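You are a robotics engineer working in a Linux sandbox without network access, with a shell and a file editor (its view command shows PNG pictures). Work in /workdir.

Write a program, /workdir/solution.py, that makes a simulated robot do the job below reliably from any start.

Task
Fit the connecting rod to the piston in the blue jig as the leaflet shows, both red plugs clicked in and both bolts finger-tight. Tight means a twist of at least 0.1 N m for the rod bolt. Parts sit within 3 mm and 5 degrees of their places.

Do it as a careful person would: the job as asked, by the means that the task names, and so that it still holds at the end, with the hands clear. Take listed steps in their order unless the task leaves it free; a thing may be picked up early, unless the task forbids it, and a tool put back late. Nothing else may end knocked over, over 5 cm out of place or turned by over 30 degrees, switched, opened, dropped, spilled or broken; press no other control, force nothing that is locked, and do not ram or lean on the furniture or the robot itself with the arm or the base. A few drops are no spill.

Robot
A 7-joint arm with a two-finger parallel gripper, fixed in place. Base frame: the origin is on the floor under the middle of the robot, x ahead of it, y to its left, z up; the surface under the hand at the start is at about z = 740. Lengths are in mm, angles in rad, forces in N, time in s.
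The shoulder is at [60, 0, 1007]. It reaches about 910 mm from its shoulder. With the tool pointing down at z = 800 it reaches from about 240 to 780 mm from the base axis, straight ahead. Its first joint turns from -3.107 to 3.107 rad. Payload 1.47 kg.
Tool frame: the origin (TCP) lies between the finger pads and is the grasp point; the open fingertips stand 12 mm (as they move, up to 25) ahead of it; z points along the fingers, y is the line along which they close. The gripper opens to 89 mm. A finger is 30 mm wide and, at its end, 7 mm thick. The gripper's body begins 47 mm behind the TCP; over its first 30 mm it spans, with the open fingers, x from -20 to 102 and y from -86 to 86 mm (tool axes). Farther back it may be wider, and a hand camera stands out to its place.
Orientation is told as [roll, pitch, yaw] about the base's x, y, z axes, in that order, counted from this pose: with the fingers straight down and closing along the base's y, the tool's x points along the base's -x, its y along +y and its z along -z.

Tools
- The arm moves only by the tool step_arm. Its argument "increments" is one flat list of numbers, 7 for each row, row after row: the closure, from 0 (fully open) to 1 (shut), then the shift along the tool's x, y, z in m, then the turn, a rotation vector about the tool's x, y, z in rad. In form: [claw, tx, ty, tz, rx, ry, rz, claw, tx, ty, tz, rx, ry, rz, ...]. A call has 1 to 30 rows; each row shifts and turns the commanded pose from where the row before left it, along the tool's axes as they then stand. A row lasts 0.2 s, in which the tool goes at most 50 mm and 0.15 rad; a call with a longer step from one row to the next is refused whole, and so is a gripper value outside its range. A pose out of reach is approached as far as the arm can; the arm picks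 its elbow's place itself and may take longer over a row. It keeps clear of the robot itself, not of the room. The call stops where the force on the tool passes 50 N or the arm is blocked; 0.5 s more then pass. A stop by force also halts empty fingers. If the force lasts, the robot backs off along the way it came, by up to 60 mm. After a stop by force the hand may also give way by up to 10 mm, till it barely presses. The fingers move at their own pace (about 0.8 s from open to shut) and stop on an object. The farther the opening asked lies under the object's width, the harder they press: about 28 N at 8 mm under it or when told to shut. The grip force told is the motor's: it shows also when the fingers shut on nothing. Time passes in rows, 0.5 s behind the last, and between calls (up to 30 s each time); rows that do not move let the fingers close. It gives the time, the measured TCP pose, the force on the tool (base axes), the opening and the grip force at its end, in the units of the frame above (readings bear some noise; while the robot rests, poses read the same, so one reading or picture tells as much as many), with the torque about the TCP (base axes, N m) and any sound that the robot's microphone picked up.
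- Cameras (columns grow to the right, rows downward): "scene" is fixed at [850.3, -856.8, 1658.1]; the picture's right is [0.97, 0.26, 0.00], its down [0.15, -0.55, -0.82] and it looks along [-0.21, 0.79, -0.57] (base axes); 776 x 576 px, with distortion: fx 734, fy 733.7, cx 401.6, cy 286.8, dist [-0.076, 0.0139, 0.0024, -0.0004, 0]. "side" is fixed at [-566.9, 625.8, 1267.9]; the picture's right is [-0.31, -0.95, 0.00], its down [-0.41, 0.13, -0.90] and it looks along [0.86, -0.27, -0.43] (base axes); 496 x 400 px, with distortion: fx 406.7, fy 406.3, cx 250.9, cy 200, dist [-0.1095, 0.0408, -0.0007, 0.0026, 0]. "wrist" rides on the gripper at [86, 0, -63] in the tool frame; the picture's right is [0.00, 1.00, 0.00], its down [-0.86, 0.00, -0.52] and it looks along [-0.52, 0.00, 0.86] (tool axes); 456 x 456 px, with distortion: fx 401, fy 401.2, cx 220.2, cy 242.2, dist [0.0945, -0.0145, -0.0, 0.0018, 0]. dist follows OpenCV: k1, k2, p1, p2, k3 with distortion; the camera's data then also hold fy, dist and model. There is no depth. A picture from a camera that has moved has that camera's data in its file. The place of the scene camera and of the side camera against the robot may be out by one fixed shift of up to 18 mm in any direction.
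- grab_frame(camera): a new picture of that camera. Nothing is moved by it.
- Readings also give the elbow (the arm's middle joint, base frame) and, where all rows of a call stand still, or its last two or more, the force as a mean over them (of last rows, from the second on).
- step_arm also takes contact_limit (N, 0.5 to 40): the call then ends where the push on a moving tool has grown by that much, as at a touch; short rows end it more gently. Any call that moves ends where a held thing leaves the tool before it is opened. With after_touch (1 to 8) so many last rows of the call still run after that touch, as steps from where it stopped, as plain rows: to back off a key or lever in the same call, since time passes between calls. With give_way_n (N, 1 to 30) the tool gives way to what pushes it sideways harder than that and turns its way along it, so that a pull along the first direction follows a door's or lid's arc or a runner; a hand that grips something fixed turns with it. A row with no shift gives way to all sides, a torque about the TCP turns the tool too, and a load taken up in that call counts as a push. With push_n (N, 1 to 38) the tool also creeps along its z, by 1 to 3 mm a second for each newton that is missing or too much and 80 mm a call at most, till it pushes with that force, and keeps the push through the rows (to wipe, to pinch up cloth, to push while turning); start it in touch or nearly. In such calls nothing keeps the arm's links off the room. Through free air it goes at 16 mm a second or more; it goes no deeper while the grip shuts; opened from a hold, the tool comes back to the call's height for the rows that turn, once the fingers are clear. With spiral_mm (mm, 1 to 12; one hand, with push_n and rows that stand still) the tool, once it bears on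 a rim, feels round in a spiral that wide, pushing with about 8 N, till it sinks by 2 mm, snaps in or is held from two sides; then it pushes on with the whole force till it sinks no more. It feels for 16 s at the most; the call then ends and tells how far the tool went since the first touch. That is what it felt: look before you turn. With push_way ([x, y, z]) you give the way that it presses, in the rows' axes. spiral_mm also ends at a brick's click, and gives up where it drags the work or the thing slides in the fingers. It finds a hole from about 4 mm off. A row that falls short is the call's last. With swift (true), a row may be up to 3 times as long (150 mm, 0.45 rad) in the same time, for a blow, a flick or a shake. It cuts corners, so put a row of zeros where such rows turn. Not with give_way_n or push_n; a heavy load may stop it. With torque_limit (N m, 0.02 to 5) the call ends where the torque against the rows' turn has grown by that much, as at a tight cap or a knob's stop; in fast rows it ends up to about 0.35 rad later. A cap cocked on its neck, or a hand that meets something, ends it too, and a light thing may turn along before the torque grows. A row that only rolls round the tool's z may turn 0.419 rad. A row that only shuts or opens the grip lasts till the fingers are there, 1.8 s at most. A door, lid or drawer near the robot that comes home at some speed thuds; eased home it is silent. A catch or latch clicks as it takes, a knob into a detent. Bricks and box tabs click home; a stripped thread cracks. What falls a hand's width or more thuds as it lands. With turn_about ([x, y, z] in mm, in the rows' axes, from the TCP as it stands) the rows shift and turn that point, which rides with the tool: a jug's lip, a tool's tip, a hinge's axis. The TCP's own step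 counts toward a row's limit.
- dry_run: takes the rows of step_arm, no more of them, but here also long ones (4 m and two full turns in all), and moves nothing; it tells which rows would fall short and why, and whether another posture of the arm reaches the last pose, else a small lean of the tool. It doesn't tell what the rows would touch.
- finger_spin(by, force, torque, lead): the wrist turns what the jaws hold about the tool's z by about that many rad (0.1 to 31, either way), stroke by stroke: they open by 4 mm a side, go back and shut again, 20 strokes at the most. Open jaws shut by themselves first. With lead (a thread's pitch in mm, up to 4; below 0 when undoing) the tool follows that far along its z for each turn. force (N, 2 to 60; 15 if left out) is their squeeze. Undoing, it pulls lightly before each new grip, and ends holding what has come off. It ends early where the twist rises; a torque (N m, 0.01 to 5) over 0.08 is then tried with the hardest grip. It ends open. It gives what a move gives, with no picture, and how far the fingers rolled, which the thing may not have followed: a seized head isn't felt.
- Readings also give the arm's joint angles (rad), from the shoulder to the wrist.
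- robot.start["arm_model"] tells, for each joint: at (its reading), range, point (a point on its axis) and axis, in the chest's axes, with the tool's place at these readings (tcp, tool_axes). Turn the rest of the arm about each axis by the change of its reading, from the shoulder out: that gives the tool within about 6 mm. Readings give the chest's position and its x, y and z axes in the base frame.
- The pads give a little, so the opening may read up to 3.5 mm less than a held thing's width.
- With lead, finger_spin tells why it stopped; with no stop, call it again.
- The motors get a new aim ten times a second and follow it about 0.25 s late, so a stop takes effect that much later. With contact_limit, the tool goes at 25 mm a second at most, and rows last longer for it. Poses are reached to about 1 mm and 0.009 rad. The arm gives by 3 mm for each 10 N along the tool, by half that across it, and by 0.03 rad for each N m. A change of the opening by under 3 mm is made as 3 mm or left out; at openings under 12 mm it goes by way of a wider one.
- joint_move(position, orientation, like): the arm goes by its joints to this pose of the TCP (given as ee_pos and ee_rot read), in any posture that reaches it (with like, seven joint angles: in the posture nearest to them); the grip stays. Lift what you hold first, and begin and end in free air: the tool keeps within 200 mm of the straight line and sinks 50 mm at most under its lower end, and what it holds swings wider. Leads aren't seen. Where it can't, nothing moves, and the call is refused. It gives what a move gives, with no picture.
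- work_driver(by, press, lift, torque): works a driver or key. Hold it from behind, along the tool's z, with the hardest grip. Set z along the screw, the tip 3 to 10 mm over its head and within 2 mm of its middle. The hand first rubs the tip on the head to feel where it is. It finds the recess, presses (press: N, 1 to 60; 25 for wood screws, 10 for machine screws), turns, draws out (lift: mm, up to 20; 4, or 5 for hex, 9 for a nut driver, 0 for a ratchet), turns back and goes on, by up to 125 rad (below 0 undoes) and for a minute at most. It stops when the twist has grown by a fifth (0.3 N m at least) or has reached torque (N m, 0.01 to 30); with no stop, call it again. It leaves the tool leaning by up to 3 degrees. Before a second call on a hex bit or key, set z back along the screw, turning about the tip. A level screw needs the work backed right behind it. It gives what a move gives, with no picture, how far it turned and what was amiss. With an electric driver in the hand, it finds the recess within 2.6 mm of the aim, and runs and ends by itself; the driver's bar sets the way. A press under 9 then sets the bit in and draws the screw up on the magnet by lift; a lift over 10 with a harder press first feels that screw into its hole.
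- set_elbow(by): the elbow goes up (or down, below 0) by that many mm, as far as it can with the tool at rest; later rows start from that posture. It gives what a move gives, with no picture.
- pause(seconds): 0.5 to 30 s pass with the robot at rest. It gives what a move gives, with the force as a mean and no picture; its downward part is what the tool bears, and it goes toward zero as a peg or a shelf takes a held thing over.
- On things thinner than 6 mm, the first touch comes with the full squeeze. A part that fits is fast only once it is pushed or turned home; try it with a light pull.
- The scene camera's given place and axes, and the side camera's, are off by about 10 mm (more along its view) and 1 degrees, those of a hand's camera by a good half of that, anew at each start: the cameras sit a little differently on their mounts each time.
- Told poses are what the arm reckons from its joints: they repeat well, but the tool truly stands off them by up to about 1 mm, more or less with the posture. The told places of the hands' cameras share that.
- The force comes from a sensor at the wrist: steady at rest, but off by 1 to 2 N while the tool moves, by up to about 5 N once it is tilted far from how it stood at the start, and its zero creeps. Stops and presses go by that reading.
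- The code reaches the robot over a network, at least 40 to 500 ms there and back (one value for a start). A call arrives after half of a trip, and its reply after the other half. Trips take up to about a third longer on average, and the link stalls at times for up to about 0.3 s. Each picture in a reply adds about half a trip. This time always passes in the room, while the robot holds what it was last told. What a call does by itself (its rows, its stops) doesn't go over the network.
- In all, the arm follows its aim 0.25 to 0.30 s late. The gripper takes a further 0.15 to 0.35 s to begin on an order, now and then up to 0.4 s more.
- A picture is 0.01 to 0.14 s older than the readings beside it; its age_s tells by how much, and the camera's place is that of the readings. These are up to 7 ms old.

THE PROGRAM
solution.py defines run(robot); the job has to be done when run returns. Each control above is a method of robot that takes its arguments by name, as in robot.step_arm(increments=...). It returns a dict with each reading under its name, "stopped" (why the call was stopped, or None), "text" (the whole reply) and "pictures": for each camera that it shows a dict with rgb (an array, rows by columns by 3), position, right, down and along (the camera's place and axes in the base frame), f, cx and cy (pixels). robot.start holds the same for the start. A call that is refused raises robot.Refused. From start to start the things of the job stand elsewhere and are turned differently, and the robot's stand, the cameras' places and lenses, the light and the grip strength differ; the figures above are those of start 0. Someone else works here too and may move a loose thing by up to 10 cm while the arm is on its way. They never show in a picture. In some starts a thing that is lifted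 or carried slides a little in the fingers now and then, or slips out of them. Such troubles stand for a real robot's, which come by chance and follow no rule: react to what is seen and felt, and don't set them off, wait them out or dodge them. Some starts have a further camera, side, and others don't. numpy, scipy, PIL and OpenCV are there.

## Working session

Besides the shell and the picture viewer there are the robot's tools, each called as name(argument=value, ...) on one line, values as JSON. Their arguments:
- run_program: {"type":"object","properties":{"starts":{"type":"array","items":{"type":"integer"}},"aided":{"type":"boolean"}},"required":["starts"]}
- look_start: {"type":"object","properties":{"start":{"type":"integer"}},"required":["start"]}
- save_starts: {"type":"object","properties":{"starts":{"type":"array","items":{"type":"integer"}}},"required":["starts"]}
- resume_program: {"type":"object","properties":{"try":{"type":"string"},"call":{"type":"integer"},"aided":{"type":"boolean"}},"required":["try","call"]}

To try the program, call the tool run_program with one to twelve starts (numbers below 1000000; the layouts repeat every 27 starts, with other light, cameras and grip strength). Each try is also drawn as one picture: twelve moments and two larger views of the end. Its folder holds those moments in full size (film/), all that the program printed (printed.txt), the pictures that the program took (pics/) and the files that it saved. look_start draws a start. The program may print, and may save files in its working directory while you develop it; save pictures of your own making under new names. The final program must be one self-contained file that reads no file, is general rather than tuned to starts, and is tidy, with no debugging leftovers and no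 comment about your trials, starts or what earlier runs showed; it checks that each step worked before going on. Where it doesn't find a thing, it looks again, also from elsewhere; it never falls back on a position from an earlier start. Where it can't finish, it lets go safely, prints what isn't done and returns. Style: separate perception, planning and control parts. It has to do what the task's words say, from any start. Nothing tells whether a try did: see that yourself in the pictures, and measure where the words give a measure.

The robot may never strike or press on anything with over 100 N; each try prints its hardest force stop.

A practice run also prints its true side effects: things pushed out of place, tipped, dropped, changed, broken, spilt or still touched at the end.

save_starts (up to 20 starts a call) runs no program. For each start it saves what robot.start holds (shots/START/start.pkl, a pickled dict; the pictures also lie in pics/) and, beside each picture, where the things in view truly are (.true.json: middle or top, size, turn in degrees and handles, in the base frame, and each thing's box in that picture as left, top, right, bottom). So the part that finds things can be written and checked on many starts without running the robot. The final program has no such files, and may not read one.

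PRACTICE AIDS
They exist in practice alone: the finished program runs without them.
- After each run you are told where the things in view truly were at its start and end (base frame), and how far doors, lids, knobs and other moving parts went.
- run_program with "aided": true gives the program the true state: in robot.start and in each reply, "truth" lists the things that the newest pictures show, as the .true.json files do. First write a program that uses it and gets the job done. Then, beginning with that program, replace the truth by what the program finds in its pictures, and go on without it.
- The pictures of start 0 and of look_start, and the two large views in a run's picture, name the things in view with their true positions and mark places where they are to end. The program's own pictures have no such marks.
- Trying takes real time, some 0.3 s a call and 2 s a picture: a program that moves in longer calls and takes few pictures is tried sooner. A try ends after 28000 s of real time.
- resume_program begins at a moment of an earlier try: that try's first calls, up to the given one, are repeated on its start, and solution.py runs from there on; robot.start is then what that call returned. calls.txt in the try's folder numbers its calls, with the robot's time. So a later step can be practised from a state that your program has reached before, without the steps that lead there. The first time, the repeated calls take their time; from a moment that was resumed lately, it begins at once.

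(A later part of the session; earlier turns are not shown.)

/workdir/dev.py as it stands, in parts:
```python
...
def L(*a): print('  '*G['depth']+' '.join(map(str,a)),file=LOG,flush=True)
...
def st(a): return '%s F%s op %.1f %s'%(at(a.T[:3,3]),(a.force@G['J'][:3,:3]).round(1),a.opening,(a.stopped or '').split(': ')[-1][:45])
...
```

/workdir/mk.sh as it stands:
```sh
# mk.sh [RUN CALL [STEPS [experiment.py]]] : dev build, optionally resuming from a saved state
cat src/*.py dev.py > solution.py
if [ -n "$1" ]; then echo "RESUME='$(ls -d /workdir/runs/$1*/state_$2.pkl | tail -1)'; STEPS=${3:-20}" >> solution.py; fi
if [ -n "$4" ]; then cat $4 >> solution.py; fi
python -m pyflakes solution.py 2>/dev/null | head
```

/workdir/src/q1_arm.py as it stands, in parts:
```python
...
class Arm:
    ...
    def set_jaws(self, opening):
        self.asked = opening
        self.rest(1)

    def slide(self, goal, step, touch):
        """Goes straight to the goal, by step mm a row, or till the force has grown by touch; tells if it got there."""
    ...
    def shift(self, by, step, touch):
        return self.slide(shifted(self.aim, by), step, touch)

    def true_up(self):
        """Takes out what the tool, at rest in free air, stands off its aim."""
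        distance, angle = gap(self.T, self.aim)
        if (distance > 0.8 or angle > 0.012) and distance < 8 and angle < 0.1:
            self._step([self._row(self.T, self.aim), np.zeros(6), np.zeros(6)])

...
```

```bash
cd /workdir && sed -n '/== cap 0.0/,/== rear bolt/p' runs/051_start17/log.txt | grep -v "      confirm\|true_up\|jig seen" | cut -c1-180; sed -n 1,98p src/p4b_rough.py; sed -n 128,136p src/p4b_rough.py; sed -n 153,179p src/p4b_rough.py
```

```text
== cap 0.0 [c599 p125] clock 1203 real 1483 cpu 285
  confirm True cap [457.1  16.   -0.3] lying 0.53 by 0.4 mm 0.0 deg [c608 p127]
  plan ('[438.7   2.5  45.3] tilt 30 lean 0 cam 36', 'w 24.0 op 37', 'STAGE [ 140. -112.    0.]') 1s
  picked op 24.1 refit 0.6 mm 0.1 deg [c619 p129]
  carried [ 151.7 -132.2   45.5] tilt 30 lean -0 cam 120 gap 0 op 37.0 [c621 p129]
  touch 4 [ 151.9 -132.8   45.6] F[ 0.5 -0.2 -2.4] op 24.1 the force on the tool changed by as much as w to go 5.2 [c623 p129]
  advanced short 0.2 [ 151.9 -132.8   45.6] F[ 0.5 -0.2 -2.4] op 24.1 the force on the tool changed by as much as w [c623 p129]
  left [ 163.1 -152.6   85. ] F[ 0.6 -0.1 -1. ] op 36.7  [c625 p129]
  confirm True cap [ 141.2 -112.6    0.1] lying 0.53 by 1.1 mm 0.2 deg [c632 p131]
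  plan ('[ 141.2 -112.6   53.6] tilt 0 lean 0 cam -60', 'w 24.0 op 37', '') 0s
  touch 14 [ 142.1 -112.7   71.5] F[-0.4 -0.3 -0.9] op 0.0 the held thing left the tool; the commanded p to go 27.1 [c640 p133]
  !!! the cap did not come up [c640 p133]
recover [ 142.1 -112.7   71.5] F[-0.4 -0.3 -0.9] op 0.0 the held thing left the tool; the commanded p [c640 p133]
search cap [ 141.7 -112.5   34.4]
  review 5 new: cap [ 141.7 -113.6    0.1] lying 0.54 doubts [[267.0, -82.0], [282.0, -88.0]] lacking [] 7s [c657 p138]
== cap 0.5 [c657 p138] clock 1290 real 1580 cpu 298
  confirm True cap [ 141.7 -113.8   -0.2] lying 0.53 by 0.3 mm 0.2 deg [c664 p140]
  plan ('[ 140.3 -111.2   51.8] tilt 0 lean -0 cam 119', 'w 24.0 op 37', '') 0s
  touch 14 [ 140.9 -111.3   87.7] F[-0.1 -0.4 -0.7] op 0.0 the held thing left the tool; the commanded p to go 9.1 [c673 p142]
  !!! the cap did not come up [c673 p142]
recover [ 140.9 -111.3   87.7] F[-0.1 -0.4 -0.7] op 0.0 the held thing left the tool; the commanded p [c673 p142]
search cap [ 142.3 -113.7   52.7]
  review 5 new: cap [147.9 -99.4   0.1] lying 0.56 doubts [[279.0, -82.0], [261.0, -82.0], [93.0, 35.0]] lacking [] 11s [c692 p147]
== cap 1.0 [c692 p147] clock 1339 real 1634 cpu 311
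  confirm True cap [147.7 -99.7  -0.1] lying 0.52 by 0.5 mm 0.0 deg [c699 p149]
  plan ('[ 150.8 -105.7   50.9] tilt 10 lean 0 cam -63', 'w 24.0 op 37', '') 0s
  picked op 24.1 refit 0.5 mm 0.1 deg [c709 p151]
  carried [  0.    7.2 249.8] tilt 10 lean -0 cam 90 gap 3 op 32.0 [c713 p151]
  pads 0.63 [0.2 0.1] -0.2 deg true [-1.  0. -0.] tilt 0 p152
  TILT 0 slide g [c717 p152]
  touch 4 [ -0.8   7.  247.3] F[-0.  -0.3 -1.6] op 24.1 the force on the tool changed by as much as w to go 2.5 [c717 p152]
  advanced short -3.6 [ -0.8   7.  247.3] F[-0.  -0.3 -1.6] op 24.1 the force on the tool changed by as much as w [c717 p152]
  left [ -0.9  14.4 292.2] F[-0.2 -0.3 -0.3] op 32.0  [c719 p152]
  check 0.63 [-0.2  0.1  0.1] r[ 0.1  0.4 -0.2] true [-1. -0. -0.] tilt 0 [c725 p154]
  check 0.55 [ 0.8 -1.3 -0.5] r[ 0.  -0.8 -0.8] true [-1.  0. -1.] tilt 60 [c733 p156]
== rear bolt 0.0 [c733 p156] clock 1415 real 1733 cpu 314
NOSE = 20 * Z
ROD_END = Mesh([lathe([(0, -12), (18.2, -12), (18.2, 12), (0, 12)], 32)], spacing=4)


def random_tools(point, nose, scatter, count=24000):
    """Tool poses that point downward in any way, with the nose, a point in the tool's frame, about the point."""
    ways = DICE.normal(size=(count, 3))
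    ways[:, 2] = -np.abs(ways[:, 2]) - 0.25 * np.hypot(ways[:, 0], ways[:, 1])
    z, y = unit(ways), unit(np.cross(ways, DICE.normal(size=(count, 3))))
    poses = np.tile(np.eye(4), (count, 1, 1))
    poses[:, :3, :3] = np.stack([np.cross(y, z), y, z], 2)
    offsets = DICE.uniform(-1, 1, (count, 3)) * scatter * np.where(DICE.random((count, 1)) < 0.5, [1, 0, 1], 1)
    poses[:, :3, 3] = point + np.einsum("nij,nj->ni", poses[:, :3, :3], offsets - nose)
    return poses


def climb(space, poses, nose, judge, rounds=60):
    """Tool poses without a fault, found by bettering the given ones at random; judge gives faults and costs."""
    kinematics = space.kinematics

    def rate(poses, q, reached):
        faults, costs = judge(poses)
        beyond = shortfall(q, kinematics.low + kinematics.ABOVE_LOW + 0.05) + shortfall(
            -q, kinematics.BELOW_HIGH + 0.05 - kinematics.high)
        room = space.of_arm(q, 15)
        faults = faults + 0.3 * shortfall(room, 4) + 30 * beyond.sum(1) + 50 * ~reached
        return faults, 3 * (faults > 0) + faults + 0.3 * (costs + kinematics.strain(q) + 0.03 * (15 - room))

    poses = poses[kinematics.in_reach(poses)]
    if len(poses) < 100:
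        return poses[:0]
    poses = poses[np.argsort(np.concatenate([judge(some)[0] for some in np.array_split(poses, 10)]))[:1500]]
    q, reached = kinematics.solve(poses)
    faults, scores = rate(poses, q, reached)
    for keep, size in zip(np.geomspace(400, 50, rounds).astype(int), np.geomspace(1, 0.15, rounds)):
        best, brood = np.argsort(scores)[:keep], 1200 // keep
        poses, q, faults, scores = poses[best], q[best], faults[best], scores[best]
        parents = np.repeat(np.arange(len(best)), brood)
        steps = DICE.normal(size=(len(parents), 6)) * size * DICE.uniform(0.2, 1.3, (len(parents), 1))
        tried = poses[parents]
        tried[:, :3, 3] += tried[:, :3, :3] @ nose + steps[:, :3] * [4, 4, 1.5]
        tried[:, :3, :3] = turn(0.13 * steps[:, 3:]) @ tried[:, :3, :3]
        tried[:, :3, 3] -= tried[:, :3, :3] @ nose
        tried_q, reached = kinematics.refine(tried, q[parents], 8)
        tried_faults, tried_scores = rate(tried, tried_q, reached)
        child = np.argmin(tried_scores.reshape(-1, brood), axis=1) + np.arange(len(best)) * brood
        better = tried_scores[child] < scores
        for old, new in ((poses, tried), (q, tried_q), (faults, tried_faults), (scores, tried_scores)):
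            old[better] = new[child[better]]
    order = np.argsort(scores)
    return poses[order[faults[order] == 0]]


def crowding(space, poses, openings, with_bulk=True):
    """Faults and costs of the hand's nearness to things, each pose with its own opening."""
    faults, costs = np.zeros(len(poses)), np.zeros(len(poses))
    for opening in np.unique(openings):
        index = np.flatnonzero(openings == opening)
        room = space.of_blades(poses[index], float(opening), 2.5)
        faults[index] += shortfall(room, 0.7)
        costs[index] += 0.4 * (2.5 - room)
        for balls in bulk(float(opening)) if with_bulk else ():
            room = balls.clearance(poses[index], space.bodies, 8)
            faults[index] += 0.5 * shortfall(room, 2.6)
            costs[index] += 0.03 * (8 - room) ** 2
    return faults, costs


def pinch(space, part, poses):
    """How jaws at the poses would close on the part: faults, costs, the width held and the opening needed."""
    points = apply(part.T, thinned(part.mesh.points, part.mesh.radius / 14)).astype(np.float32)
    axes, origins = poses[:, :3, :3].astype(np.float32), poses[:, None, :3, 3].astype(np.float32)
    x, y, z = np.moveaxis((points - origins) @ axes, 2, 0)
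    tips = np.array([fingertip(min(2 * half + 4, 88)) for half in np.abs(y).max(1)], np.float32)[:, None]
    inside = np.minimum(np.minimum(15 - np.abs(x), tips - z), z - tips + 40)
    faults, ends, middles, spreads = np.zeros(len(poses)), [], [], 0
    for side in (y, -y):
        firm = side - np.maximum(2.5 - inside, 0)
        outmost = firm.max(1, keepdims=True)
        ends.append(np.max(side - 10 * np.maximum(-1.5 - inside, 0), axis=1))
        faults += shortfall(outmost[:, 0], ends[-1] - 0.3) + shortfall(inside.max(1), 3.5)
        weights = np.exp((firm - outmost) / 0.5)
        weights /= weights.sum(1, keepdims=True)
        middles.append(np.stack([np.sum(weights * x, 1), np.sum(weights * z, 1)], 1))
        spreads += np.sqrt(np.sum(weights * ((x - middles[-1][:, :1]) ** 2 + (z - middles[-1][:, 1:]) ** 2), 1))
    width, opening = np.clip(ends[0] + ends[1], 1, 88), 2 * np.maximum(*ends) + 4
    skew = np.maximum(np.linalg.norm(middles[0] - middles[1], axis=1) - 0.7 * spreads, 0) / width
    middle = np.einsum("ni,nij->nj", part.middle - poses[:, :3, 3], poses[:, :3, :3])
    lever = np.linalg.norm(middle[:, ::2] - (middles[0] + middles[1]) / 2, axis=1)
    centred = np.tile(shifted(part.T, 2 * Z), (len(poses), 1, 1))
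    centred[:, :3, 3] += poses[:, :3, 1] * (ends[1] - ends[0])[:, None] / 2
    faults += shortfall(load_of(part.kind, np.eye(4)).clearance(centred, space.bodies, 1), -1)
    faults += shortfall(5, centred[:, 2, 3] - part.T[2, 3]) + 10 * shortfall(0.7, skew)
    faults += 0.3 * shortfall(86, opening) + 0.3 * shortfall(width, 5)
    costs = 2.5 * skew + 8 * shortfall(0.3, skew) + 0.03 * lever + 0.04 * np.abs(ends[0] - ends[1]) + 0.15 * shortfall(spreads, 6)
    return faults, costs, 4 * np.floor(width / 4), np.clip(4 * np.ceil(opening / 4), 12, 88)


    found, now = [], ease(0 * Z) if len(tools) else np.inf
    for bearing, length in grid(span(0, 345, 15), (15, 30, 55, 90, 125)):
        by = length * level(rad(bearing))
        path = shifted(np.tile(part.T, (16, 1, 1)), np.linspace(by / 16, 1.1 * by, 16) + 2 * Z)
        if skin.clearance(path, space.bodies, 1).min() > -0.5 and len(tools):
            found.append((ease(by) - now, by))
    return [by for gain, by in sorted(found, key=lambda pair: -pair[0]) if gain > 1.5]


    def crowding(self, space, poses):
        return crowding(space, poses, np.full(len(poses), self.opening))


class RodEnd(Fingertips):
    """Pushes with the small end of the rod, which reaches where the fingers cannot."""

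    shortest, firm, sway = 0.8, 3.0, 7

    def __init__(self, hold, opening):
        end = Body(ROD_END, inv(hold) @ pose((0, 0, PIN_HEIGHT - SPLIT_HEIGHT)) @ Z_TO_X)
        self.opening, self.bodies, self.nose = opening, [end], end.middle
        self.load, self.up = load_of(ROD, hold), inv(hold)[:3, 2]

    def starts(self, part, way):
        poses = random_tools(part.middle - 26 * way + 14 * Z, self.nose, [6, 6, 6], 20000)
        return poses[poses[:, 2, :3] @ self.up > 0.6]

    def crowding(self, space, poses):
        faults, costs = super().crowding(space, poses)
        room = self.load.clearance(shifted(poses, 4 * Z), space.bodies, 7)
        slant = np.arccos(np.clip(poses[:, 2, :3] @ self.up, -1, 1))
        faults += shortfall(room, 4) + shortfall(self.load.clearance(poses, space.bodies, 3), 2.5)
        height = (poses[:, :3, :3] @ self.nose + poses[:, :3, 3])[:, 2] - BENCH_HEIGHT
        return faults + 10 * shortfall(rad(45), slant), costs + 0.5 * (7 - room) + 2 * slant ** 2 + height
```

```bash
cd /workdir
cat > x5.py <<'E'
def experiment(job):
    arm=job.arm; J=G['J']; R=J[:3,:3]
    arm.set_jaws(24.); arm.robot.grab_frame(camera='wrist'); arm.true_up(); base=arm.aim.copy()
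    for name,by in (('lift',(0,0,2.)),('down',(0,0,-2.)),('+Y',(0,1.6,0)),('-Y',(0,-1.6,0)),('+X',(1.6,0,0)),('-X',(-1.6,0,0)),('lift+Y',(0,1.2,1.5)),('lift-Y',(0,-1.2,1.5))):
        L('TEST',name,'tilt',180-G.get('tilt',0))
        for i in range(6):
            arm.set_jaws(11.); arm.shift(R@by,1,20); i in(0,5) and L('  ',st(arm)); arm.set_jaws(24.); arm.slide(base,2,20)
    L('end tilt',180-G.get('tilt',0))
    raise SystemError
E
sh mk.sh 048_start14 442 20 x5.py
```

```text
(no output)
```

resume_program(try="048_start14", call=485, aided=true)

```text
start 14: the program ran to its end; ended at 1477 s after 196 calls; force stops 0; side effects: none; picture: runs/052_start14/film.png
truly, at the start (base frame, mm): connecting rod middle [545.0, 191.0, 831.0], turned -48.0 degrees; rod bearing cap middle [720.0, 18.0, 757.0], turned -161.0 degrees; bare piston middle [478.0, 351.0, 790.0], turned -45.0 degrees; gudgeon pin middle [620.0, 299.0, 753.0], turned 103.0 degrees; bearing shell middle [777.0, -49.0, 753.0], turned 136.0 degrees; bearing shell middle [775.0, 88.0, 753.0], turned -64.0 degrees; yellow transit core middle [692.0, 218.0, 776.0], turned -136.0 degrees; dowel sleeve middle [493.0, 482.0, 748.0], turned -36.0 degrees; dowel sleeve middle [340.0, 326.0, 748.0], turned 112.0 degrees; red pin plug middle [309.0, 479.0, 767.0], turned 133.0 degrees; red pin plug middle [585.0, 75.0, 767.0], turned 124.0 degrees; rod bolt middle [323.0, 369.0, 752.0], turned 43.0 degrees; rod bolt middle [259.0, 369.0, 747.0], turned -90.0 degrees; orange rod stand middle [552.0, 197.0, 816.0], turned -48.0 degrees
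truly, at the end (base frame, mm): connecting rod middle [477.0, 351.0, 859.0], turned -45.0 degrees; rod bearing cap middle [478.0, 351.0, 953.0], turned -44.0 degrees; bare piston middle [478.0, 351.0, 790.0], turned -45.0 degrees; bearing shell middle [477.0, 352.0, 949.0], turned -45.0 degrees; yellow transit core middle [477.0, 351.0, 935.0], turned 135.0 degrees; red pin plug middle [452.0, 377.0, 801.0], turned -126.0 degrees; red pin plug middle [504.0, 325.0, 801.0], turned 45.0 degrees; rod bolt middle [323.0, 369.0, 752.0], turned 43.0 degrees; rod bolt middle [503.0, 377.0, 952.0], turned 75.0 degrees; orange rod stand middle [552.0, 197.0, 816.0], turned -48.0 degrees; wide parts board middle [320.0, 496.0, 759.0], turned -40.0 degrees; narrow parts board middle [655.0, 131.0, 753.0], turned -49.0 degrees
dev stop
```

```bash
cd /workdir && cut -c1-110 runs/052_start14/log.txt; grep -n "def in_reach" -A12 src/p1_kin.py; grep -n "def postures" -A22 src/p2_room.py
```

```text
TILT 2 rest set_jaws [c444 p-1]
TEST lift tilt 2
   [  0.1  36.8 254.5] F[-0.4 -0.4  0.7] op 14.8 
   [  0.2  36.4 255.4] F[-0.5 -0.4  0.7] op 14.8 
TEST down tilt 2
   [  0.1  36.4 253.4] F[-0.4 -0.8  3.9] op 14.8 
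   [  0.3  36.7 253.7] F[-0.6 -1.6  4. ] op 14.8 
TEST +Y tilt 2
   [  0.1  37.1 254. ] F[-0.1 -3.3  1.5] op 14.8 
   [  0.2  36.8 253.2] F[-0.4 -4.   1.7] op 14.8 
TEST -Y tilt 2
   [  0.3  35.5 253.3] F[-0.1  2.8  0.7] op 13.3 
   [  0.1  36.4 253.2] F[-0.1  3.4  0.7] op 13.3 
TEST +X tilt 2
   [  0.7  36.6 253.2] F[-2.4 -1.   0.9] op 13.3 
   [  0.5  36.2 253.7] F[-2.5 -1.4  0.9] op 13.3 
TEST -X tilt 2
   [  0.1  36.1 253.4] F[ 2.6 -2.1  0.7] op 13.3 
   [ -0.2  36.8 253.9] F[2.2 0.2 0.6] op 13.3 
TEST lift+Y tilt 2
   [  0.1  36.7 253.9] F[-1.3 -2.9 -0.5] op 13.3 
   [ -0.1  36.5 253.6] F[-0.1 -3.5 -1.6] op 13.0 
TEST lift-Y tilt 2
   [ -0.2  35.4 254.4] F[-0.7  1.3 -1.5] op 13.0 
   [ -0.3  36.6 253.8] F[-0.6  3.1 -1.3] op 13.0 
end tilt 2
FINAL lower shell [-1  0 26]/178; core [-1 -1 -2]/13; upper shell [-1  0 -1]/178;
end [c637 p-1] clock 1476 real 635 cpu 2
76:    def in_reach(self, goals):
77-        wrist = goals[:, :3, 3] - 247 * goals[:, :3, 2]
78-        return np.linalg.norm(wrist - self.shoulder, axis=1) < 730
79-
80-    @staticmethod
81-    def strain(q):
82-        """A cost for postures that are near a limit, stretched, folded or at the wrist's dead point."""
83-        def over(value, limit):
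84-            return np.maximum(value - limit, 0)
85-
86-        _, _, swing, elbow, roll, bend, twirl = q.T
87-        return (0.4 * np.abs(swing) + 2 * over(elbow, 2.55) + 2 * over(0.95, elbow) + 0.4 * over(np.abs(roll), 1.2)
88-                + 3 * over(0.45, np.abs(bend)) + 0.3 * (bend < 0) + 1.5 * over(np.abs(twirl), 2.1))
95:    def postures(self, goals):
96-        """The easiest free posture for each tool pose, and its cost, which is infinite without one."""
97-        best, costs = np.zeros((len(goals), 7)), np.full(len(goals), np.inf)
98-        index = np.flatnonzero(self.kinematics.in_reach(goals))
99-        for swing, bend in ((0, 1.4), (0, -0.7), (0.7, 1.0), (-0.7, 1.0)):
100-            if not len(index):
101-                break
102-            q, reached = self.kinematics.solve(goals[index], swing, bend)
103-            room = self.of_arm(q, 25)
104-            cost = np.where(reached & (room > 3), self.kinematics.strain(q) + 0.003 * (25 - room) ** 2, np.inf)
105-            better = cost < costs[index]
106-            best[index[better]], costs[index[better]] = q[better], cost[better]
107-            index = index[(costs[index] > 0.5) & (q[:, 3] > 0.9)]
108-        return best, costs
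109-
110-    def line(self, q, start, end, opening, load=None, least=0.5):
111-        """The posture at the end of a straight move from posture q, or None if it is not free."""
112-        count = 2 + int(np.dot(gap(start, end), (1, 150)) / 6)
113-        poses = np.array([between(start, end, s) for s in np.linspace(0, 1, count)])
114-        path, reached = self.kinematics.refine(poses, np.tile(q, (count, 1)))
115-        if not reached.all() or not self.kinematics.within_limits(path[1:]).all():
116-            return None
117-        if np.abs(np.diff(path, axis=0)).max() > 0.15:
```

```bash
cd /workdir; ls; wc -l src/*.py; cat mk.sh; cat ed.py
```

```text
D4.npy
dev.py
devlib.py
e1.py
e10.py
e11.py
e12.py
e13.py
e14.py
e15.py
e16.py
e17.py
e2.py
e3.py
e4.py
e5.py
e6.py
e7.py
e8.py
e9.py
ed.py
f1.py
f2.py
f3.py
f4.py
f5.py
fd.py
fitdims.py
harness.py
jig1.pkl
jig4.pkl
lib.py
lib0.py
log.txt
m1.py
m10.py
m2.py
m3.py
m4.py
m5.py
m6.py
m7.py
m8.py
m9.py
meas.py
mk.sh
mont.py
old
pics
pics.py
roll.py
runs
shots
show.py
slips.py
solution.py
src
start0
sum.py
t0.py
t1.py
t10.py
t11.py
t12.py
t13.py
t14.py
t15.py
t16.py
t17.py
t18.py
t19.py
t2.py
t20.py
t21.py
t22.py
t23.py
t24.py
t25.py
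t26.py
t27.py
t28.py
t29.py
t3.py
t30.py
t31.py
t32.py
t33.py
t34.py
t35.py
t36.py
t37.py
t38.py
t39.py
t4.py
t40.py
t41.py
t42.py
t43.py
t44.py
t45.py
t46.py
t5.py
t6.py
t7.py
t8.py
t9.py
t_kin.py
tr.py
truthlib.py
v
x1.py
x2.py
x3.py
x4.py
x5.py
x6.py
   126 src/a_geom.py
   163 src/b_mesh.py
   245 src/c_models.py
   170 src/d1_view.py
   112 src/d2_fit.py
    50 src/d3_jig.py
   146 src/d4_fixtures.py
    88 src/d5_parts.py
   106 src/d6_scene.py
    90 src/p1_kin.py
   122 src/p2_room.py
   130 src/p3_route.py
   169 src/p4_grasp.py
   214 src/p4b_rough.py
   113 src/p4c_transfer.py
    59 src/p5_seats.py
    48 src/p6_look.py
   144 src/q1_arm.py
   101 src/q2_lookout.py
   213 src/q3_handler.py
   202 src/q4_job.py
  2811 total
# mk.sh [RUN CALL [STEPS [experiment.py]]] : dev build, optionally resuming from a saved state
cat src/*.py dev.py > solution.py
if [ -n "$1" ]; then echo "RESUME='$(ls -d /workdir/runs/$1*/state_$2.pkl | tail -1)'; STEPS=${3:-20}" >> solution.py; fi
if [ -n "$4" ]; then cat $4 >> solution.py; fi
python -m pyflakes solution.py 2>/dev/null | head
def sub(f,a,b,n=1):
    f=f if '/' in f or f.endswith('.py') else [x for x in __import__('glob').glob('/workdir/src/'+f+'_*.py')][0]
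    s=open(f).read(); assert a in s,(f,a); open(f,'w').write(s.replace(a,b) if n==0 else s.replace(a,b,n))
def cut(f,a,b,new):
    """replace from a up to (not including) b; b=None: to the end"""
    f=f if '/' in f or f.endswith('.py') else [x for x in __import__('glob').glob('/workdir/src/'+f+'_*.py')][0]
    s=open(f).read(); i=s.index(a); j=len(s) if b is None else s.index(b,i+1); open(f,'w').write(s[:i]+new+s[j:])
```

```bash
cd /workdir; cat src/q4_job.py
```

```text
class Job:
    """Works through the leaflet: brings each part to its seat, makes it fast, and checks it."""

    TRIES = 7
    TIGHT = 0.15

    def __init__(self, arm, lookout):
        self.arm, self.lookout, self.scene, self.handler = arm, lookout, lookout.scene, Handler(arm, lookout)
        self.seats = assembly(self.scene.jig)
        self.to_do = dict(self.seats)

    def work(self):
        for name, seat in list(self.to_do.items()):
            for attempt in range(self.TRIES):
                try:
                    self.handler.recover()
                    self.fit(name, seat, 0.5 * attempt)
                    break
                except Setback as setback:
                    print(f"{name}: {setback}")
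            else:
                return
            del self.to_do[name]

    def fit(self, name, seat, boldness):
        if name not in self.scene.fitted:
            self.handler.fetch(seat, boldness)
            if seat.kind is ROD:
                self.rake_out()
            visit = self.insert(seat)
            self.scene.fitted[name] = Part(seat.kind, seat.short(visit.gap if seat.kind is PIN else 0))
            self.handler.leave(visit)
        if seat.kind is PIN:
            self.push_home(name, seat, boldness)
        elif seat.kind is BOLT:
            self.tighten(name, seat, boldness)
        elif name == "lower shell":
            self.level(name, seat, boldness)
        elif seat.kind is not PLUG:
            self.check(name, seat, 4.5 if seat.kind is SHELL else 2.6, rad(12 if seat.kind is SLEEVE else 7))
        if seat.kind in (CORE, CAP):
            with contextlib.suppress(Setback):
                self.centre_core(boldness)

    def rake_out(self):
        """Pushes the parts that the fingers could not get at into the open, with the rod that is in the hand."""
        scene, handler = self.scene, self.handler
        built = [Part(seat.kind, seat.T) for seat in self.seats.values() if seat.kind is not BOLT]
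        later = Space(self.arm.kinematics, [*scene.obstacles(*scene.loose), *built])
        for part in scene.loose:
            if part.lying and handler.holds_load() and not within_grasp(later, part):
                handler.sight_load(self.lookout.picture())
                with contextlib.suppress(Setback):
                    freed = handler.shove(part, lambda by: all(within_grasp(later, part, by * s) for s in (1, 0.8)))
                    if not freed and not rough_holds(later, part):
                        handler.shove(part)

    def insert(self, seat):
        """Brings the load into its seat, lining it up anew where it does not go in; gives the visit."""
        arm, handler = self.arm, self.handler
        for _ in range(3):
            visit = handler.line_up(seat)
            if (self.click_in if seat.kind is PLUG else self.put_in)(visit, seat):
                return visit
            if not handler.holds_load():
                raise Setback("it slipped out")
            arm.shift(-seat.way * ((arm.aim[:3, 3] - visit.loaded[:3, 3]) @ seat.way), 3, 25)
        raise Setback("it does not go in")

    def put_in(self, visit, seat):
        """Lowers or slides the load in, feeling for the hole if it lands on the rim; tells whether it went in."""
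        arm, handler = self.arm, self.handler
        heavy = seat.kind in (ROD, PIN)
        beyond = 0 if seat.kind in (PIN, BOLT) or seat is self.seats["upper shell"] else visit.gap + 3
        if handler.advance(visit, seat.way, beyond, 8 if heavy else 4) > 1.8 and handler.holds_load():
            arm.feel_in(seat.way, 8 if heavy else 5, 3)
            if handler.holds_load():
                handler.sight_load(self.lookout.picture())
        if not handler.holds_load():
            return False
        part = handler.load.part_at(arm.T)
        short = (apply(seat.T, part.mesh.middle) - part.middle) @ seat.way
        aside, angle = seat.kind.misfit(part.T, seat.short(short))
        return short < visit.gap + 2.2 and aside < 3 and angle < rad(8)

    def click_in(self, visit, seat):
        """Presses a plug in, ever harder; tells whether it clicked."""
        arm, handler, clicks = self.arm, self.handler, self.arm.clicks
        handler.advance(visit, seat.way, 6, 8)
        for force in (12, 22, 36):
            if arm.clicks == clicks and handler.holds_load():
                arm.feel_in(seat.way, force, 2.5)
        if arm.clicks > clicks:
            arm.rest(2)
            arm.shift(arm.force / 6, 1.5, 20)
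        return arm.clicks > clicks

    def reach_for(self, name, seat, holds, boldness):
        """Brings the empty hand to where it goes in to work on a fitted part with one of the holds."""
        holds.cost = holds.cost + boldness * DICE.random(len(holds))
        visit = visit_with(self.handler.space(self.scene.fitted[name]), seat, holds, AS_IT_IS)
        if visit is None:
            raise Setback("the hand cannot get at it")
        self.handler.approach(visit.loaded, visit.loaded_q, visit.width)
        self.handler.aim_by_sight(visit, self.lookout.picture())
        return visit

    def push_home(self, name, seat, boldness):
        """Pushes the pin to the piston's middle with the fingertips."""
        pin = self.scene.fitted[name]
        run = gap(pin.T, seat.T)[0] + 12
        visit = self.reach_for(name, Seat(PIN, seat.T, seat.way, [run], [(3, 0, 0)]), pin_pushes(), boldness)
        short = self.handler.advance(visit, seat.way, 2.5, 20) + visit.gap
        pin.T = seat.short(max(short, 0))
        self.arm.shift(-seat.way * 16, 3, 20)
        if short > 2.8:
            raise Setback(f"it sticks {short:.0f} mm short of its place")

    def level(self, name, seat, boldness):
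        """Presses the higher end of the lower shell flush with the rod's split face, till it lies level."""
        for allowed in (1, 1.5, 2, 2.5):
            views = self.check(name, seat, 5, rad(30))
            roll = shell_roll(seat, views, self.scene.bodies(self.scene.fitted[name]))
            if abs(roll) < rad(allowed):
                return
            visit = self.reach_for(name, Seat(SHELL, seat.T, -Z, [25], [(2, 0, 0)]), shell_presses(np.sign(roll)), boldness)
            self.handler.advance(visit, -Z, 8, 10)
            self.arm.slide(visit.loaded, 4, 30)
        raise Setback("it does not lie level")

    def centre_core(self, boldness):
        """Draws the core, and with it the shells, to the rod's middle by shutting the jaws on it, if it stands off."""
        arm, core, seat = self.arm, self.scene.fitted["core"], self.seats["core"]
        found = seated(seat, self.lookout.close_look(core, 2, (40, 60)), self.scene.bodies(core), 1.5)
        if found.share > 0.22 and abs((found.middle - core.middle) @ self.scene.jig[:3, 0]) > 1:
            visit = self.reach_for("core", Seat(CORE, seat.T, -Z, [40], [(0, 0, 0)]), core_clamps(), boldness)
            if self.handler.advance(visit, -Z, 0, 5) < 2:
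                arm.set_jaws(29)
                arm.set_jaws(visit.width)
            arm.slide(visit.loaded, 4, 10)

    def tighten(self, name, seat, boldness):
        """Screws a bolt in with the fingers till it is tight; one that has sunk past its thread is lifted into it."""
        self.check(name, seat, 9)
        arm, sunk = self.arm, gap(self.scene.fitted[name].T, seat.T)[0] < 3.5
        visit = self.reach_for(name, Seat(BOLT, seat.T, -Z, [35], [(0, 0, 0)]), bolt_turns(self.handler.space(), seat), boldness)
        if self.handler.advance(visit, -Z, 0, 5) > 2:
            arm.slide(visit.loaded, 4, 10)
            raise Setback("the fingers do not get round its head")
        if sunk:
            arm.set_jaws(0)
            arm.shift(12 * Z, 1, 5)
            arm.set_jaws(visit.width)
            arm.slide(visit.tool, 2, 5)
        tight = arm.screw(13, self.TIGHT, 11)
        arm.shift(35 * Z, 4, 10)
        if not tight:
            raise Setback("it does not get tight")
        self.check(name, seat)

    def check(self, name, seat, slack=2.6, slant=rad(7)):
        """Looks whether a part sits in its seat, and gives the views; if it does not, it counts as loose again."""
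        scene, part, views = self.scene, self.scene.fitted[name], []
        for slants in ((40, 60), (20, 50)):
            views += self.lookout.close_look(part, 2, slants)
            found = seated(seat, views, scene.bodies(part))
            distance, angle = seat.kind.misfit(found.T, seat.T)
            if found.share > 0.22 and distance < slack and angle < slant:
                part.T = found.T if distance > 2.6 else seat.T
                return views
        del scene.fitted[name]
        if found.share > 0.3:
            scene.loose.append(found)
            raise Setback(f"it sits {distance:.1f} mm and {math.degrees(angle):.0f} degrees off")
        self.lookout.search(seat.kind, part.middle)
        raise Setback("it is not in its place")

    def withdraw(self):
        """Empties the hand and draws the arm back from the bench."""
        self.handler.recover()
        self.handler.go_aloft()


def run(robot):
    arm = Arm(robot)
    lookout = Lookout(arm)
    for attempt in range(3):
        try:
            lookout.survey(use_fixed_cameras=attempt == 0)
            break
        except Setback as setback:
            print(f"survey: {setback}")
    if lookout.scene is None:
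        print("Not done: nothing was fitted, as the jig was not found.")
        return
    job = Job(arm, lookout)
    job.work()
    try:
        job.withdraw()
    except Setback as setback:
        print(f"withdrawing: {setback}")
    print(f"Not done: {', '.join(job.to_do)}." if job.to_do else "All parts are fitted.")
```

```bash
cd /workdir; cat src/q1_arm.py src/q3_handler.py
```

```text
# ======================================================================================
# Control
# ======================================================================================

class Setback(Exception):
    """A step did not go as planned."""


class Arm:
    """Moves the robot. `aim` is the pose that it was last told to take, `T` the one it measures."""

    FULLY_OPEN, SWEEP = 88.8, 2.1

    def __init__(self, robot):
        self.robot, self.kinematics, self.clicks, self.bumped = robot, Kinematics(robot.start), 0, False
        self._note(robot.start)
        self.aim, self.asked = self.T, self.opening

    def _note(self, reply):
        self.T = pose(reply["ee_pos"], Rotation.from_euler("xyz", reply["ee_rot"]).as_matrix() @ TOOL_DOWN)
        self.q = np.array(reply["joint angles"])
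        self.force = np.array(reply.get("mean force", reply["contact_force"]))
        self.opening, self.stopped = reply["opening"], reply.get("stopped")
        sounds = [line for line in reply.get("text", "").splitlines() if line.startswith("heard")]
        self.clicks += any("snap" in sound or "click" in sound for sound in sounds)

    def _step(self, rows, **options):
        closure = float(np.clip(1 - self.asked / self.FULLY_OPEN, 0, 1))
        try:
            self._note(self.robot.step_arm(increments=[float(v) for row in rows for v in (closure, *row)], **options))
        except self.robot.Refused as refusal:
            raise Setback(f"a move was refused ({refusal})")

    @staticmethod
    def _row(start, end):
        D = inv(start) @ end
        return np.concatenate([D[:3, 3] / 1000, rotvec(D[:3, :3])])

    def rest(self, rows=3):
        self._step([np.zeros(6)] * rows)

    def set_jaws(self, opening):
        self.asked = opening
        self.rest(1)

    def slide(self, goal, step, touch):
        """Goes straight to the goal, by step mm a row, or till the force has grown by touch; tells if it got there."""
        start = self.aim
        distance, angle = gap(start, goal)
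        count = max(1, math.ceil(distance / step), math.ceil(angle / (0.008 * step)))
        path = [between(start, goal, i / count) for i in range(count + 1)]
        rows = [self._row(a, b) for a, b in zip(path, path[1:])]
        for first in range(0, count, 30):
            self._step(rows[first:first + 30], contact_limit=touch)
            if self.stopped:
                share = np.dot(self.T[:3, 3] - start[:3, 3], goal[:3, 3] - start[:3, 3]) / max(distance, 1e-6) ** 2
                on_line = "measured one" not in self.stopped and distance > 200 * angle
                self.aim = between(start, goal, share) if on_line else self.T
                return False
        self.aim = goal
        return True

    def shift(self, by, step, touch):
        return self.slide(shifted(self.aim, by), step, touch)

    def true_up(self):
        """Takes out what the tool, at rest in free air, stands off its aim."""
        distance, angle = gap(self.T, self.aim)
        if (distance > 0.8 or angle > 0.012) and distance < 8 and angle < 0.1:
            self._step([self._row(self.T, self.aim), np.zeros(6), np.zeros(6)])

    def feel_in(self, way, force, spiral):
        """Presses along the way, and feels round in a spiral for the hole."""
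        self._step([np.zeros(6)] * 5, push_n=force, spiral_mm=spiral, push_way=(way @ self.aim[:3, :3]).tolist())
        self.aim = self.T

    def roll_to(self, reading, step, **options):
        """Rolls the tool about its z till the last joint has that reading."""
        angle = reading - self.q[6]
        count = max(1, math.ceil(abs(angle) / step))
        self._step([[0, 0, 0, 0, 0, angle / count]] * count, **options)
        self.aim = self.T

    def screw(self, width, torque, strokes):
        """Runs a head of that width down by long rolls of the wrist; tells whether the twist rose to the torque."""
        opening, reading, tight = self.asked, self.q[6], False
        for _ in range(strokes):
            self.roll_to(-self.SWEEP, 0.41)
            self.set_jaws(width - 2)
            self.roll_to(self.SWEEP, 0.25, torque_limit=0.5 * torque)
            bears = self.stopped
            self.set_jaws(opening)
            if bears:
                self.roll_to(0, 0.41)
                self._note(self.robot.finger_spin(by=2, force=15, lead=0.05, torque=torque))
                tight = "torque asked for" in (self.stopped or "")
                self.set_jaws(opening)
                if tight:
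                    break
        self.roll_to(reading, 0.41)
        return tight

    def swing(self, goal, posture, stride=1.0):
        """Goes by the joints to the posture, in legs short enough to keep to the checked way."""
        start = self.q
        count = max(1, math.ceil(np.max(np.abs(posture - start) * [1, 1, 1, 1, 1, 1, 0.6]) / stride))
        for i in range(1, count + 1):
            q = start + (posture - start) * i / count
            T = goal if i == count else self.kinematics.forward(q)[0][0]
            angles = Rotation.from_matrix(T[:3, :3] @ TOOL_DOWN).as_euler("xyz")
            try:
                self._note(self.robot.joint_move(position=T[:3, 3].tolist(), orientation=angles.tolist(),
                                                 like=q.tolist()))
            except self.robot.Refused as refusal:
                if stride < 0.3:
                    raise Setback(f"the arm found no way ({refusal})")
                return self.swing(goal, posture, stride / 2)
            self.aim = self.T if self.stopped else T
            if self.stopped:
                self._halt()

    def _halt(self):
        self.bumped = self.bumped or "force" in self.stopped
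        raise Setback(f"the arm was stopped on its way ({self.stopped.split(';')[0]})")

    def travel(self, bodies, goal, posture, load=None):
        """Goes to the goal by a way that keeps clear of the bodies."""
        router = Router(Space(self.kinematics, bodies), round(self.opening, 0), load)
        legs = router.route(self.q, self.aim, posture, goal)
        if legs is None:
            raise Setback("there is no free way for the arm")
        for T, q, straight in legs:
            if not straight:
                self.swing(T, q)
            elif not self.slide(T, 5.0, 12):
                self._halt()

    def picture(self, mount):
        self.rest(2)
        view = View(self.robot.grab_frame(camera="wrist")["pictures"]["wrist"], self.T, self.opening)
        view.T = view.told @ mount
        return view


class Load:
    """A part in the hand: `hold` is the tool's pose in the part's frame, `origin` the visit that picked it up."""

    def __init__(self, kind, hold, opening, origin):
        self.kind, self.hold, self.opening, self.origin = kind, hold, opening, origin

    @property
    def balls(self):
        return load_of(self.kind, self.hold)

    def part_at(self, tool):
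        return Part(self.kind, tool @ inv(self.hold))


class Handler:
    """Picks parts up, carries them and sets them down. `unsure` are places where things may not lie as charted."""

    def __init__(self, arm, lookout):
        self.arm, self.lookout, self.scene, self.load, self.unsure = arm, lookout, lookout.scene, None, []

    def space(self, *without):
        return Space(self.arm.kinematics, self.scene.obstacles(*without))

    def go_aloft(self):
        """Draws the arm back, high over the bench."""
        q = np.array([heading(self.scene.jig[:3, 3]), -0.3, 0, 1.9, 0, np.pi - 1.6, 0])
        self.arm.travel(self.scene.obstacles(), self.arm.kinematics.forward(q)[0][0], q)

    def approach(self, goal, posture, opening):
        """Brings the empty hand to the goal, with the jaws at the opening."""
        arm = self.arm
        if abs(opening - arm.opening) > 1:
            if min(self.space().margins(arm.q[None], round(jaws, 0))[0]
                   for jaws in np.linspace(arm.opening, opening, 5)[1:]) < 3:
                self.go_aloft()
            arm.set_jaws(opening)
        arm.travel(self.scene.obstacles(), goal, posture)

    def pick(self, part, views, visit):
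        arm, scene, kind, others = self.arm, self.scene, part.kind, self.scene.bodies(part)
        self.approach(visit.empty, visit.empty_q, visit.opening)
        views = [*views, self.lookout.picture()]
        seen = best_fit(kind, [part.T], views[-1:], others, spread([1, 1, 1, 0.02, 0.02, 0.02]), (4, 2))
        if seen.share < 0.2 and seen.length > 15:
            raise Setback(f"the {kind.name} is no longer there")
        arm.true_up()
        if not arm.slide(visit.tool, 3, 5) and gap(arm.T, visit.tool)[0] > 2.5:
            arm.slide(visit.empty, 4, 12)
            self.unsure.append(part.middle)
            raise Setback(f"the hand met something on its way to the {kind.name}")
        views += [self.lookout.picture()] * 2
        freedom = spread([1, 1, 0.2, 3e-4, 3e-4, 0.03] if part.lying else [1, 1, 1, 0.01, 0.01, 0.01])
        seen = best_fit(kind, [part.T], views, others, freedom, (4, 2))
        hold = clamped(kind, inv(arm.T) @ seen.T @ inv(part.T) @ visit.tool @ inv(visit.hold), visit.hold)
        arm.set_jaws(0)
        if not min(visit.width - 5, 3) < arm.opening < visit.width + 2.2:
            self.leave(visit)
            raise Setback(f"the jaws did not close on the {kind.name} as they should")
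        scene.loose.remove(part)
        self.load = Load(kind, hold, arm.opening, visit)
        if not arm.shift(visit.loaded[:3, 3] - visit.tool[:3, 3], 4, 14) or not self.holds_load():
            raise Setback(f"the {kind.name} did not come up")

    def holds_load(self):
        return self.load is not None and self.arm.opening > 0.5 * self.load.opening

    def visit_with_load(self, seat, alike=None):
        seat = copy.copy(seat)
        seat.steepest += rad(8)
        return visit_with(self.space(), seat, Holds(self.load.hold, self.load.origin.width), alike)

    def carry(self, visit):
        """Brings the load to where it goes in at the visit."""
        load = self.load
        if visit is None:
            raise Setback(f"the {load.kind.name} cannot be brought to its place as it is held")
        load.hold = visit.hold
        if np.all(np.less(gap(self.arm.aim, visit.loaded), (8, 0.12))):
            self.arm.slide(visit.loaded, 3, 12)
        else:
            self.arm.travel(self.scene.obstacles(), visit.loaded, visit.loaded_q, load.balls)
        if not self.holds_load():
            raise Setback(f"the {load.kind.name} slipped out")
        return visit

    def sight_load(self, view):
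        """Corrects the hold by what the view shows of the load; tells whether it had slid markedly."""
        expected = self.load.part_at(view.tool)
        seen = in_hand(expected, view, self.scene.bodies())
        self.load.hold = inv(seen.T) @ view.tool
        distance, angle = seen.kind.misfit(seen.T, expected.T)
        return distance > 1.2 or angle > rad(2.5)

    def aim_by_sight(self, visit, view):
        """Moves the visit by as much as the view shows the jig to be off, and trues the hand up for it."""
        scene = self.scene
        marks = [scene.jig_body, scene.piston, *(part for part in scene.fitted.values() if part.kind in (ROD, CAP))]
        visit.shift(common_shift(marks, view, scene.bodies() + ([self.load.part_at(view.tool)] if self.load else [])))
        self.arm.true_up()

    def line_up(self, seat):
        """Carries the load to its seat, and gives the visit as corrected by sight."""
        if not self.holds_load():
            raise Setback(f"the {seat.kind.name} slipped out")
        visit = self.carry(self.visit_with_load(seat))
        view = self.lookout.picture()
        if self.sight_load(view):
            anew = self.visit_with_load(seat, AS_IT_IS) or self.visit_with_load(seat)
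            if anew or gap(self.load.hold, visit.hold)[1] > rad(5):
                visit, view = self.carry(anew), self.lookout.picture()
        visit.shift(apply(visit.tool @ inv(visit.hold), seat.kind.mesh.middle) - self.load.part_at(visit.tool).middle)
        self.aim_by_sight(visit, view)
        return visit

    def advance(self, visit, way, beyond, touch):
        """Goes in at the visit till a touch, at most so far beyond it; tells how far short of it the tool stays."""
        if self.short_of(visit, way) < 16 or self.arm.slide(shifted(visit.tool, -way * 14), 2.5, touch):
            self.arm.slide(shifted(visit.tool, way * beyond), 1.2, touch)
        return self.short_of(visit, way)

    def short_of(self, visit, way):
        return (visit.tool[:3, 3] - self.arm.T[:3, 3]) @ way

    def leave(self, visit):
        self.load = None
        self.arm.set_jaws(visit.opening)
        self.arm.shift(visit.empty[:3, 3] - visit.tool[:3, 3], 4, 10)

    def set_down(self, visit):
        """Lowers the load onto what is under it and lets it go, as a loose part."""
        if self.advance(visit, -Z, 0 if visit.gap else 5, 4) > 13:
            self.arm.slide(visit.loaded, 4, 12)
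            raise Setback(f"something is in the way of the {self.load.kind.name}")
        part = self.load.part_at(shifted(self.arm.T, -Z * visit.gap))
        part.share = 1.0
        self.scene.loose.append(part)
        self.leave(visit)

    def shove(self, part, wanted=None):
        """Pushes a part out of a tight place, by a shift that is wanted; tells whether there was a way to."""
        arm, load, space = self.arm, self.load, self.space(part)
        pushers = [RodEnd(load.hold, load.origin.width)] if load else [Fingertips(0.0), Fingertips(88.0)]
        plan = plan_shove(space, part, filter(wanted or np.any, roomier_shifts(space, part)), pushers)
        if plan is None:
            return False
        pusher, start, posture, by = plan
        if load:
            arm.travel(self.scene.obstacles(), start, posture, load.balls)
            self.unsure.append(part.middle + by)
            self.rake(by)
        else:
            self.approach(start, posture, pusher.opening)
            arm.true_up()
            arm.shift(by, 2, 8)
        went = (arm.T[:3, 3] - start[:3, 3]) @ unit(by)
        part.T = shifted(part.T, unit(by) * max(went - pusher.sway, 0))
        arm.shift(-unit(by) * np.clip(went, 0, 8), 2, 15)
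        return True

    def rake(self, by):
        """Pushes with the load, a short way at a time, as long as it does not swivel in the jaws."""
        hold, legs = self.load.hold, math.ceil(np.linalg.norm(by) / 15)
        self.arm.true_up()
        for _ in range(legs):
            went = self.arm.shift(by / legs, 2, 4.5)
            if not self.holds_load():
                return
            self.sight_load(self.lookout.picture())
            if not went or gap(self.load.hold, hold)[1] > rad(3):
                return

    def fetch(self, seat, boldness):
        """Takes a part in such a way that it can go to the seat, by way of the bench if need be."""
        for _ in range(5):
            part, views = self.lookout.locate(seat)
            transfer = Transfer(self.space(part), self.scene.jig, part, seat, boldness)
            if not transfer.has_way_in:
                raise Setback("the hand cannot get at its place")
            plan = transfer.by_grips()
            if plan is None and boldness % 1 and self.shove(part):
                continue
            plan = plan or transfer.anyhow()
            if plan is None and self.shove(part):
                continue
            if plan is None:
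                raise Setback(f"there is no way to take the {part.kind.name}")
            visit, goal = plan
            self.pick(part, views, visit)
            if goal is seat:
                return
            self.set_down(self.carry(self.visit_with_load(goal)))
        raise Setback(f"no good hold on the {seat.kind.name} was found")

    def recover(self):
        """Ends with an empty hand and a true chart: puts a load back, or looks for one that was lost."""
        arm, load = self.arm, self.load
        if load is not None:
            arm.rest(4)
            if self.holds_load():
                if gap(arm.aim, load.origin.tool)[0] > gap(load.origin.loaded, load.origin.tool)[0] + 3:
                    arm.travel(self.scene.obstacles(), load.origin.loaded, load.origin.loaded_q, load.balls)
                self.set_down(load.origin)
            elif load.kind is ROD:
                self.load, self.scene.rod_fell, arm.bumped = None, True, True
            else:
                self.load = None
                self.lookout.search(load.kind, load.part_at(arm.T).middle)
        if arm.bumped:
            arm.bumped, self.unsure = False, [None]
        while self.unsure:
            self.lookout.search(None, self.unsure.pop())
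```

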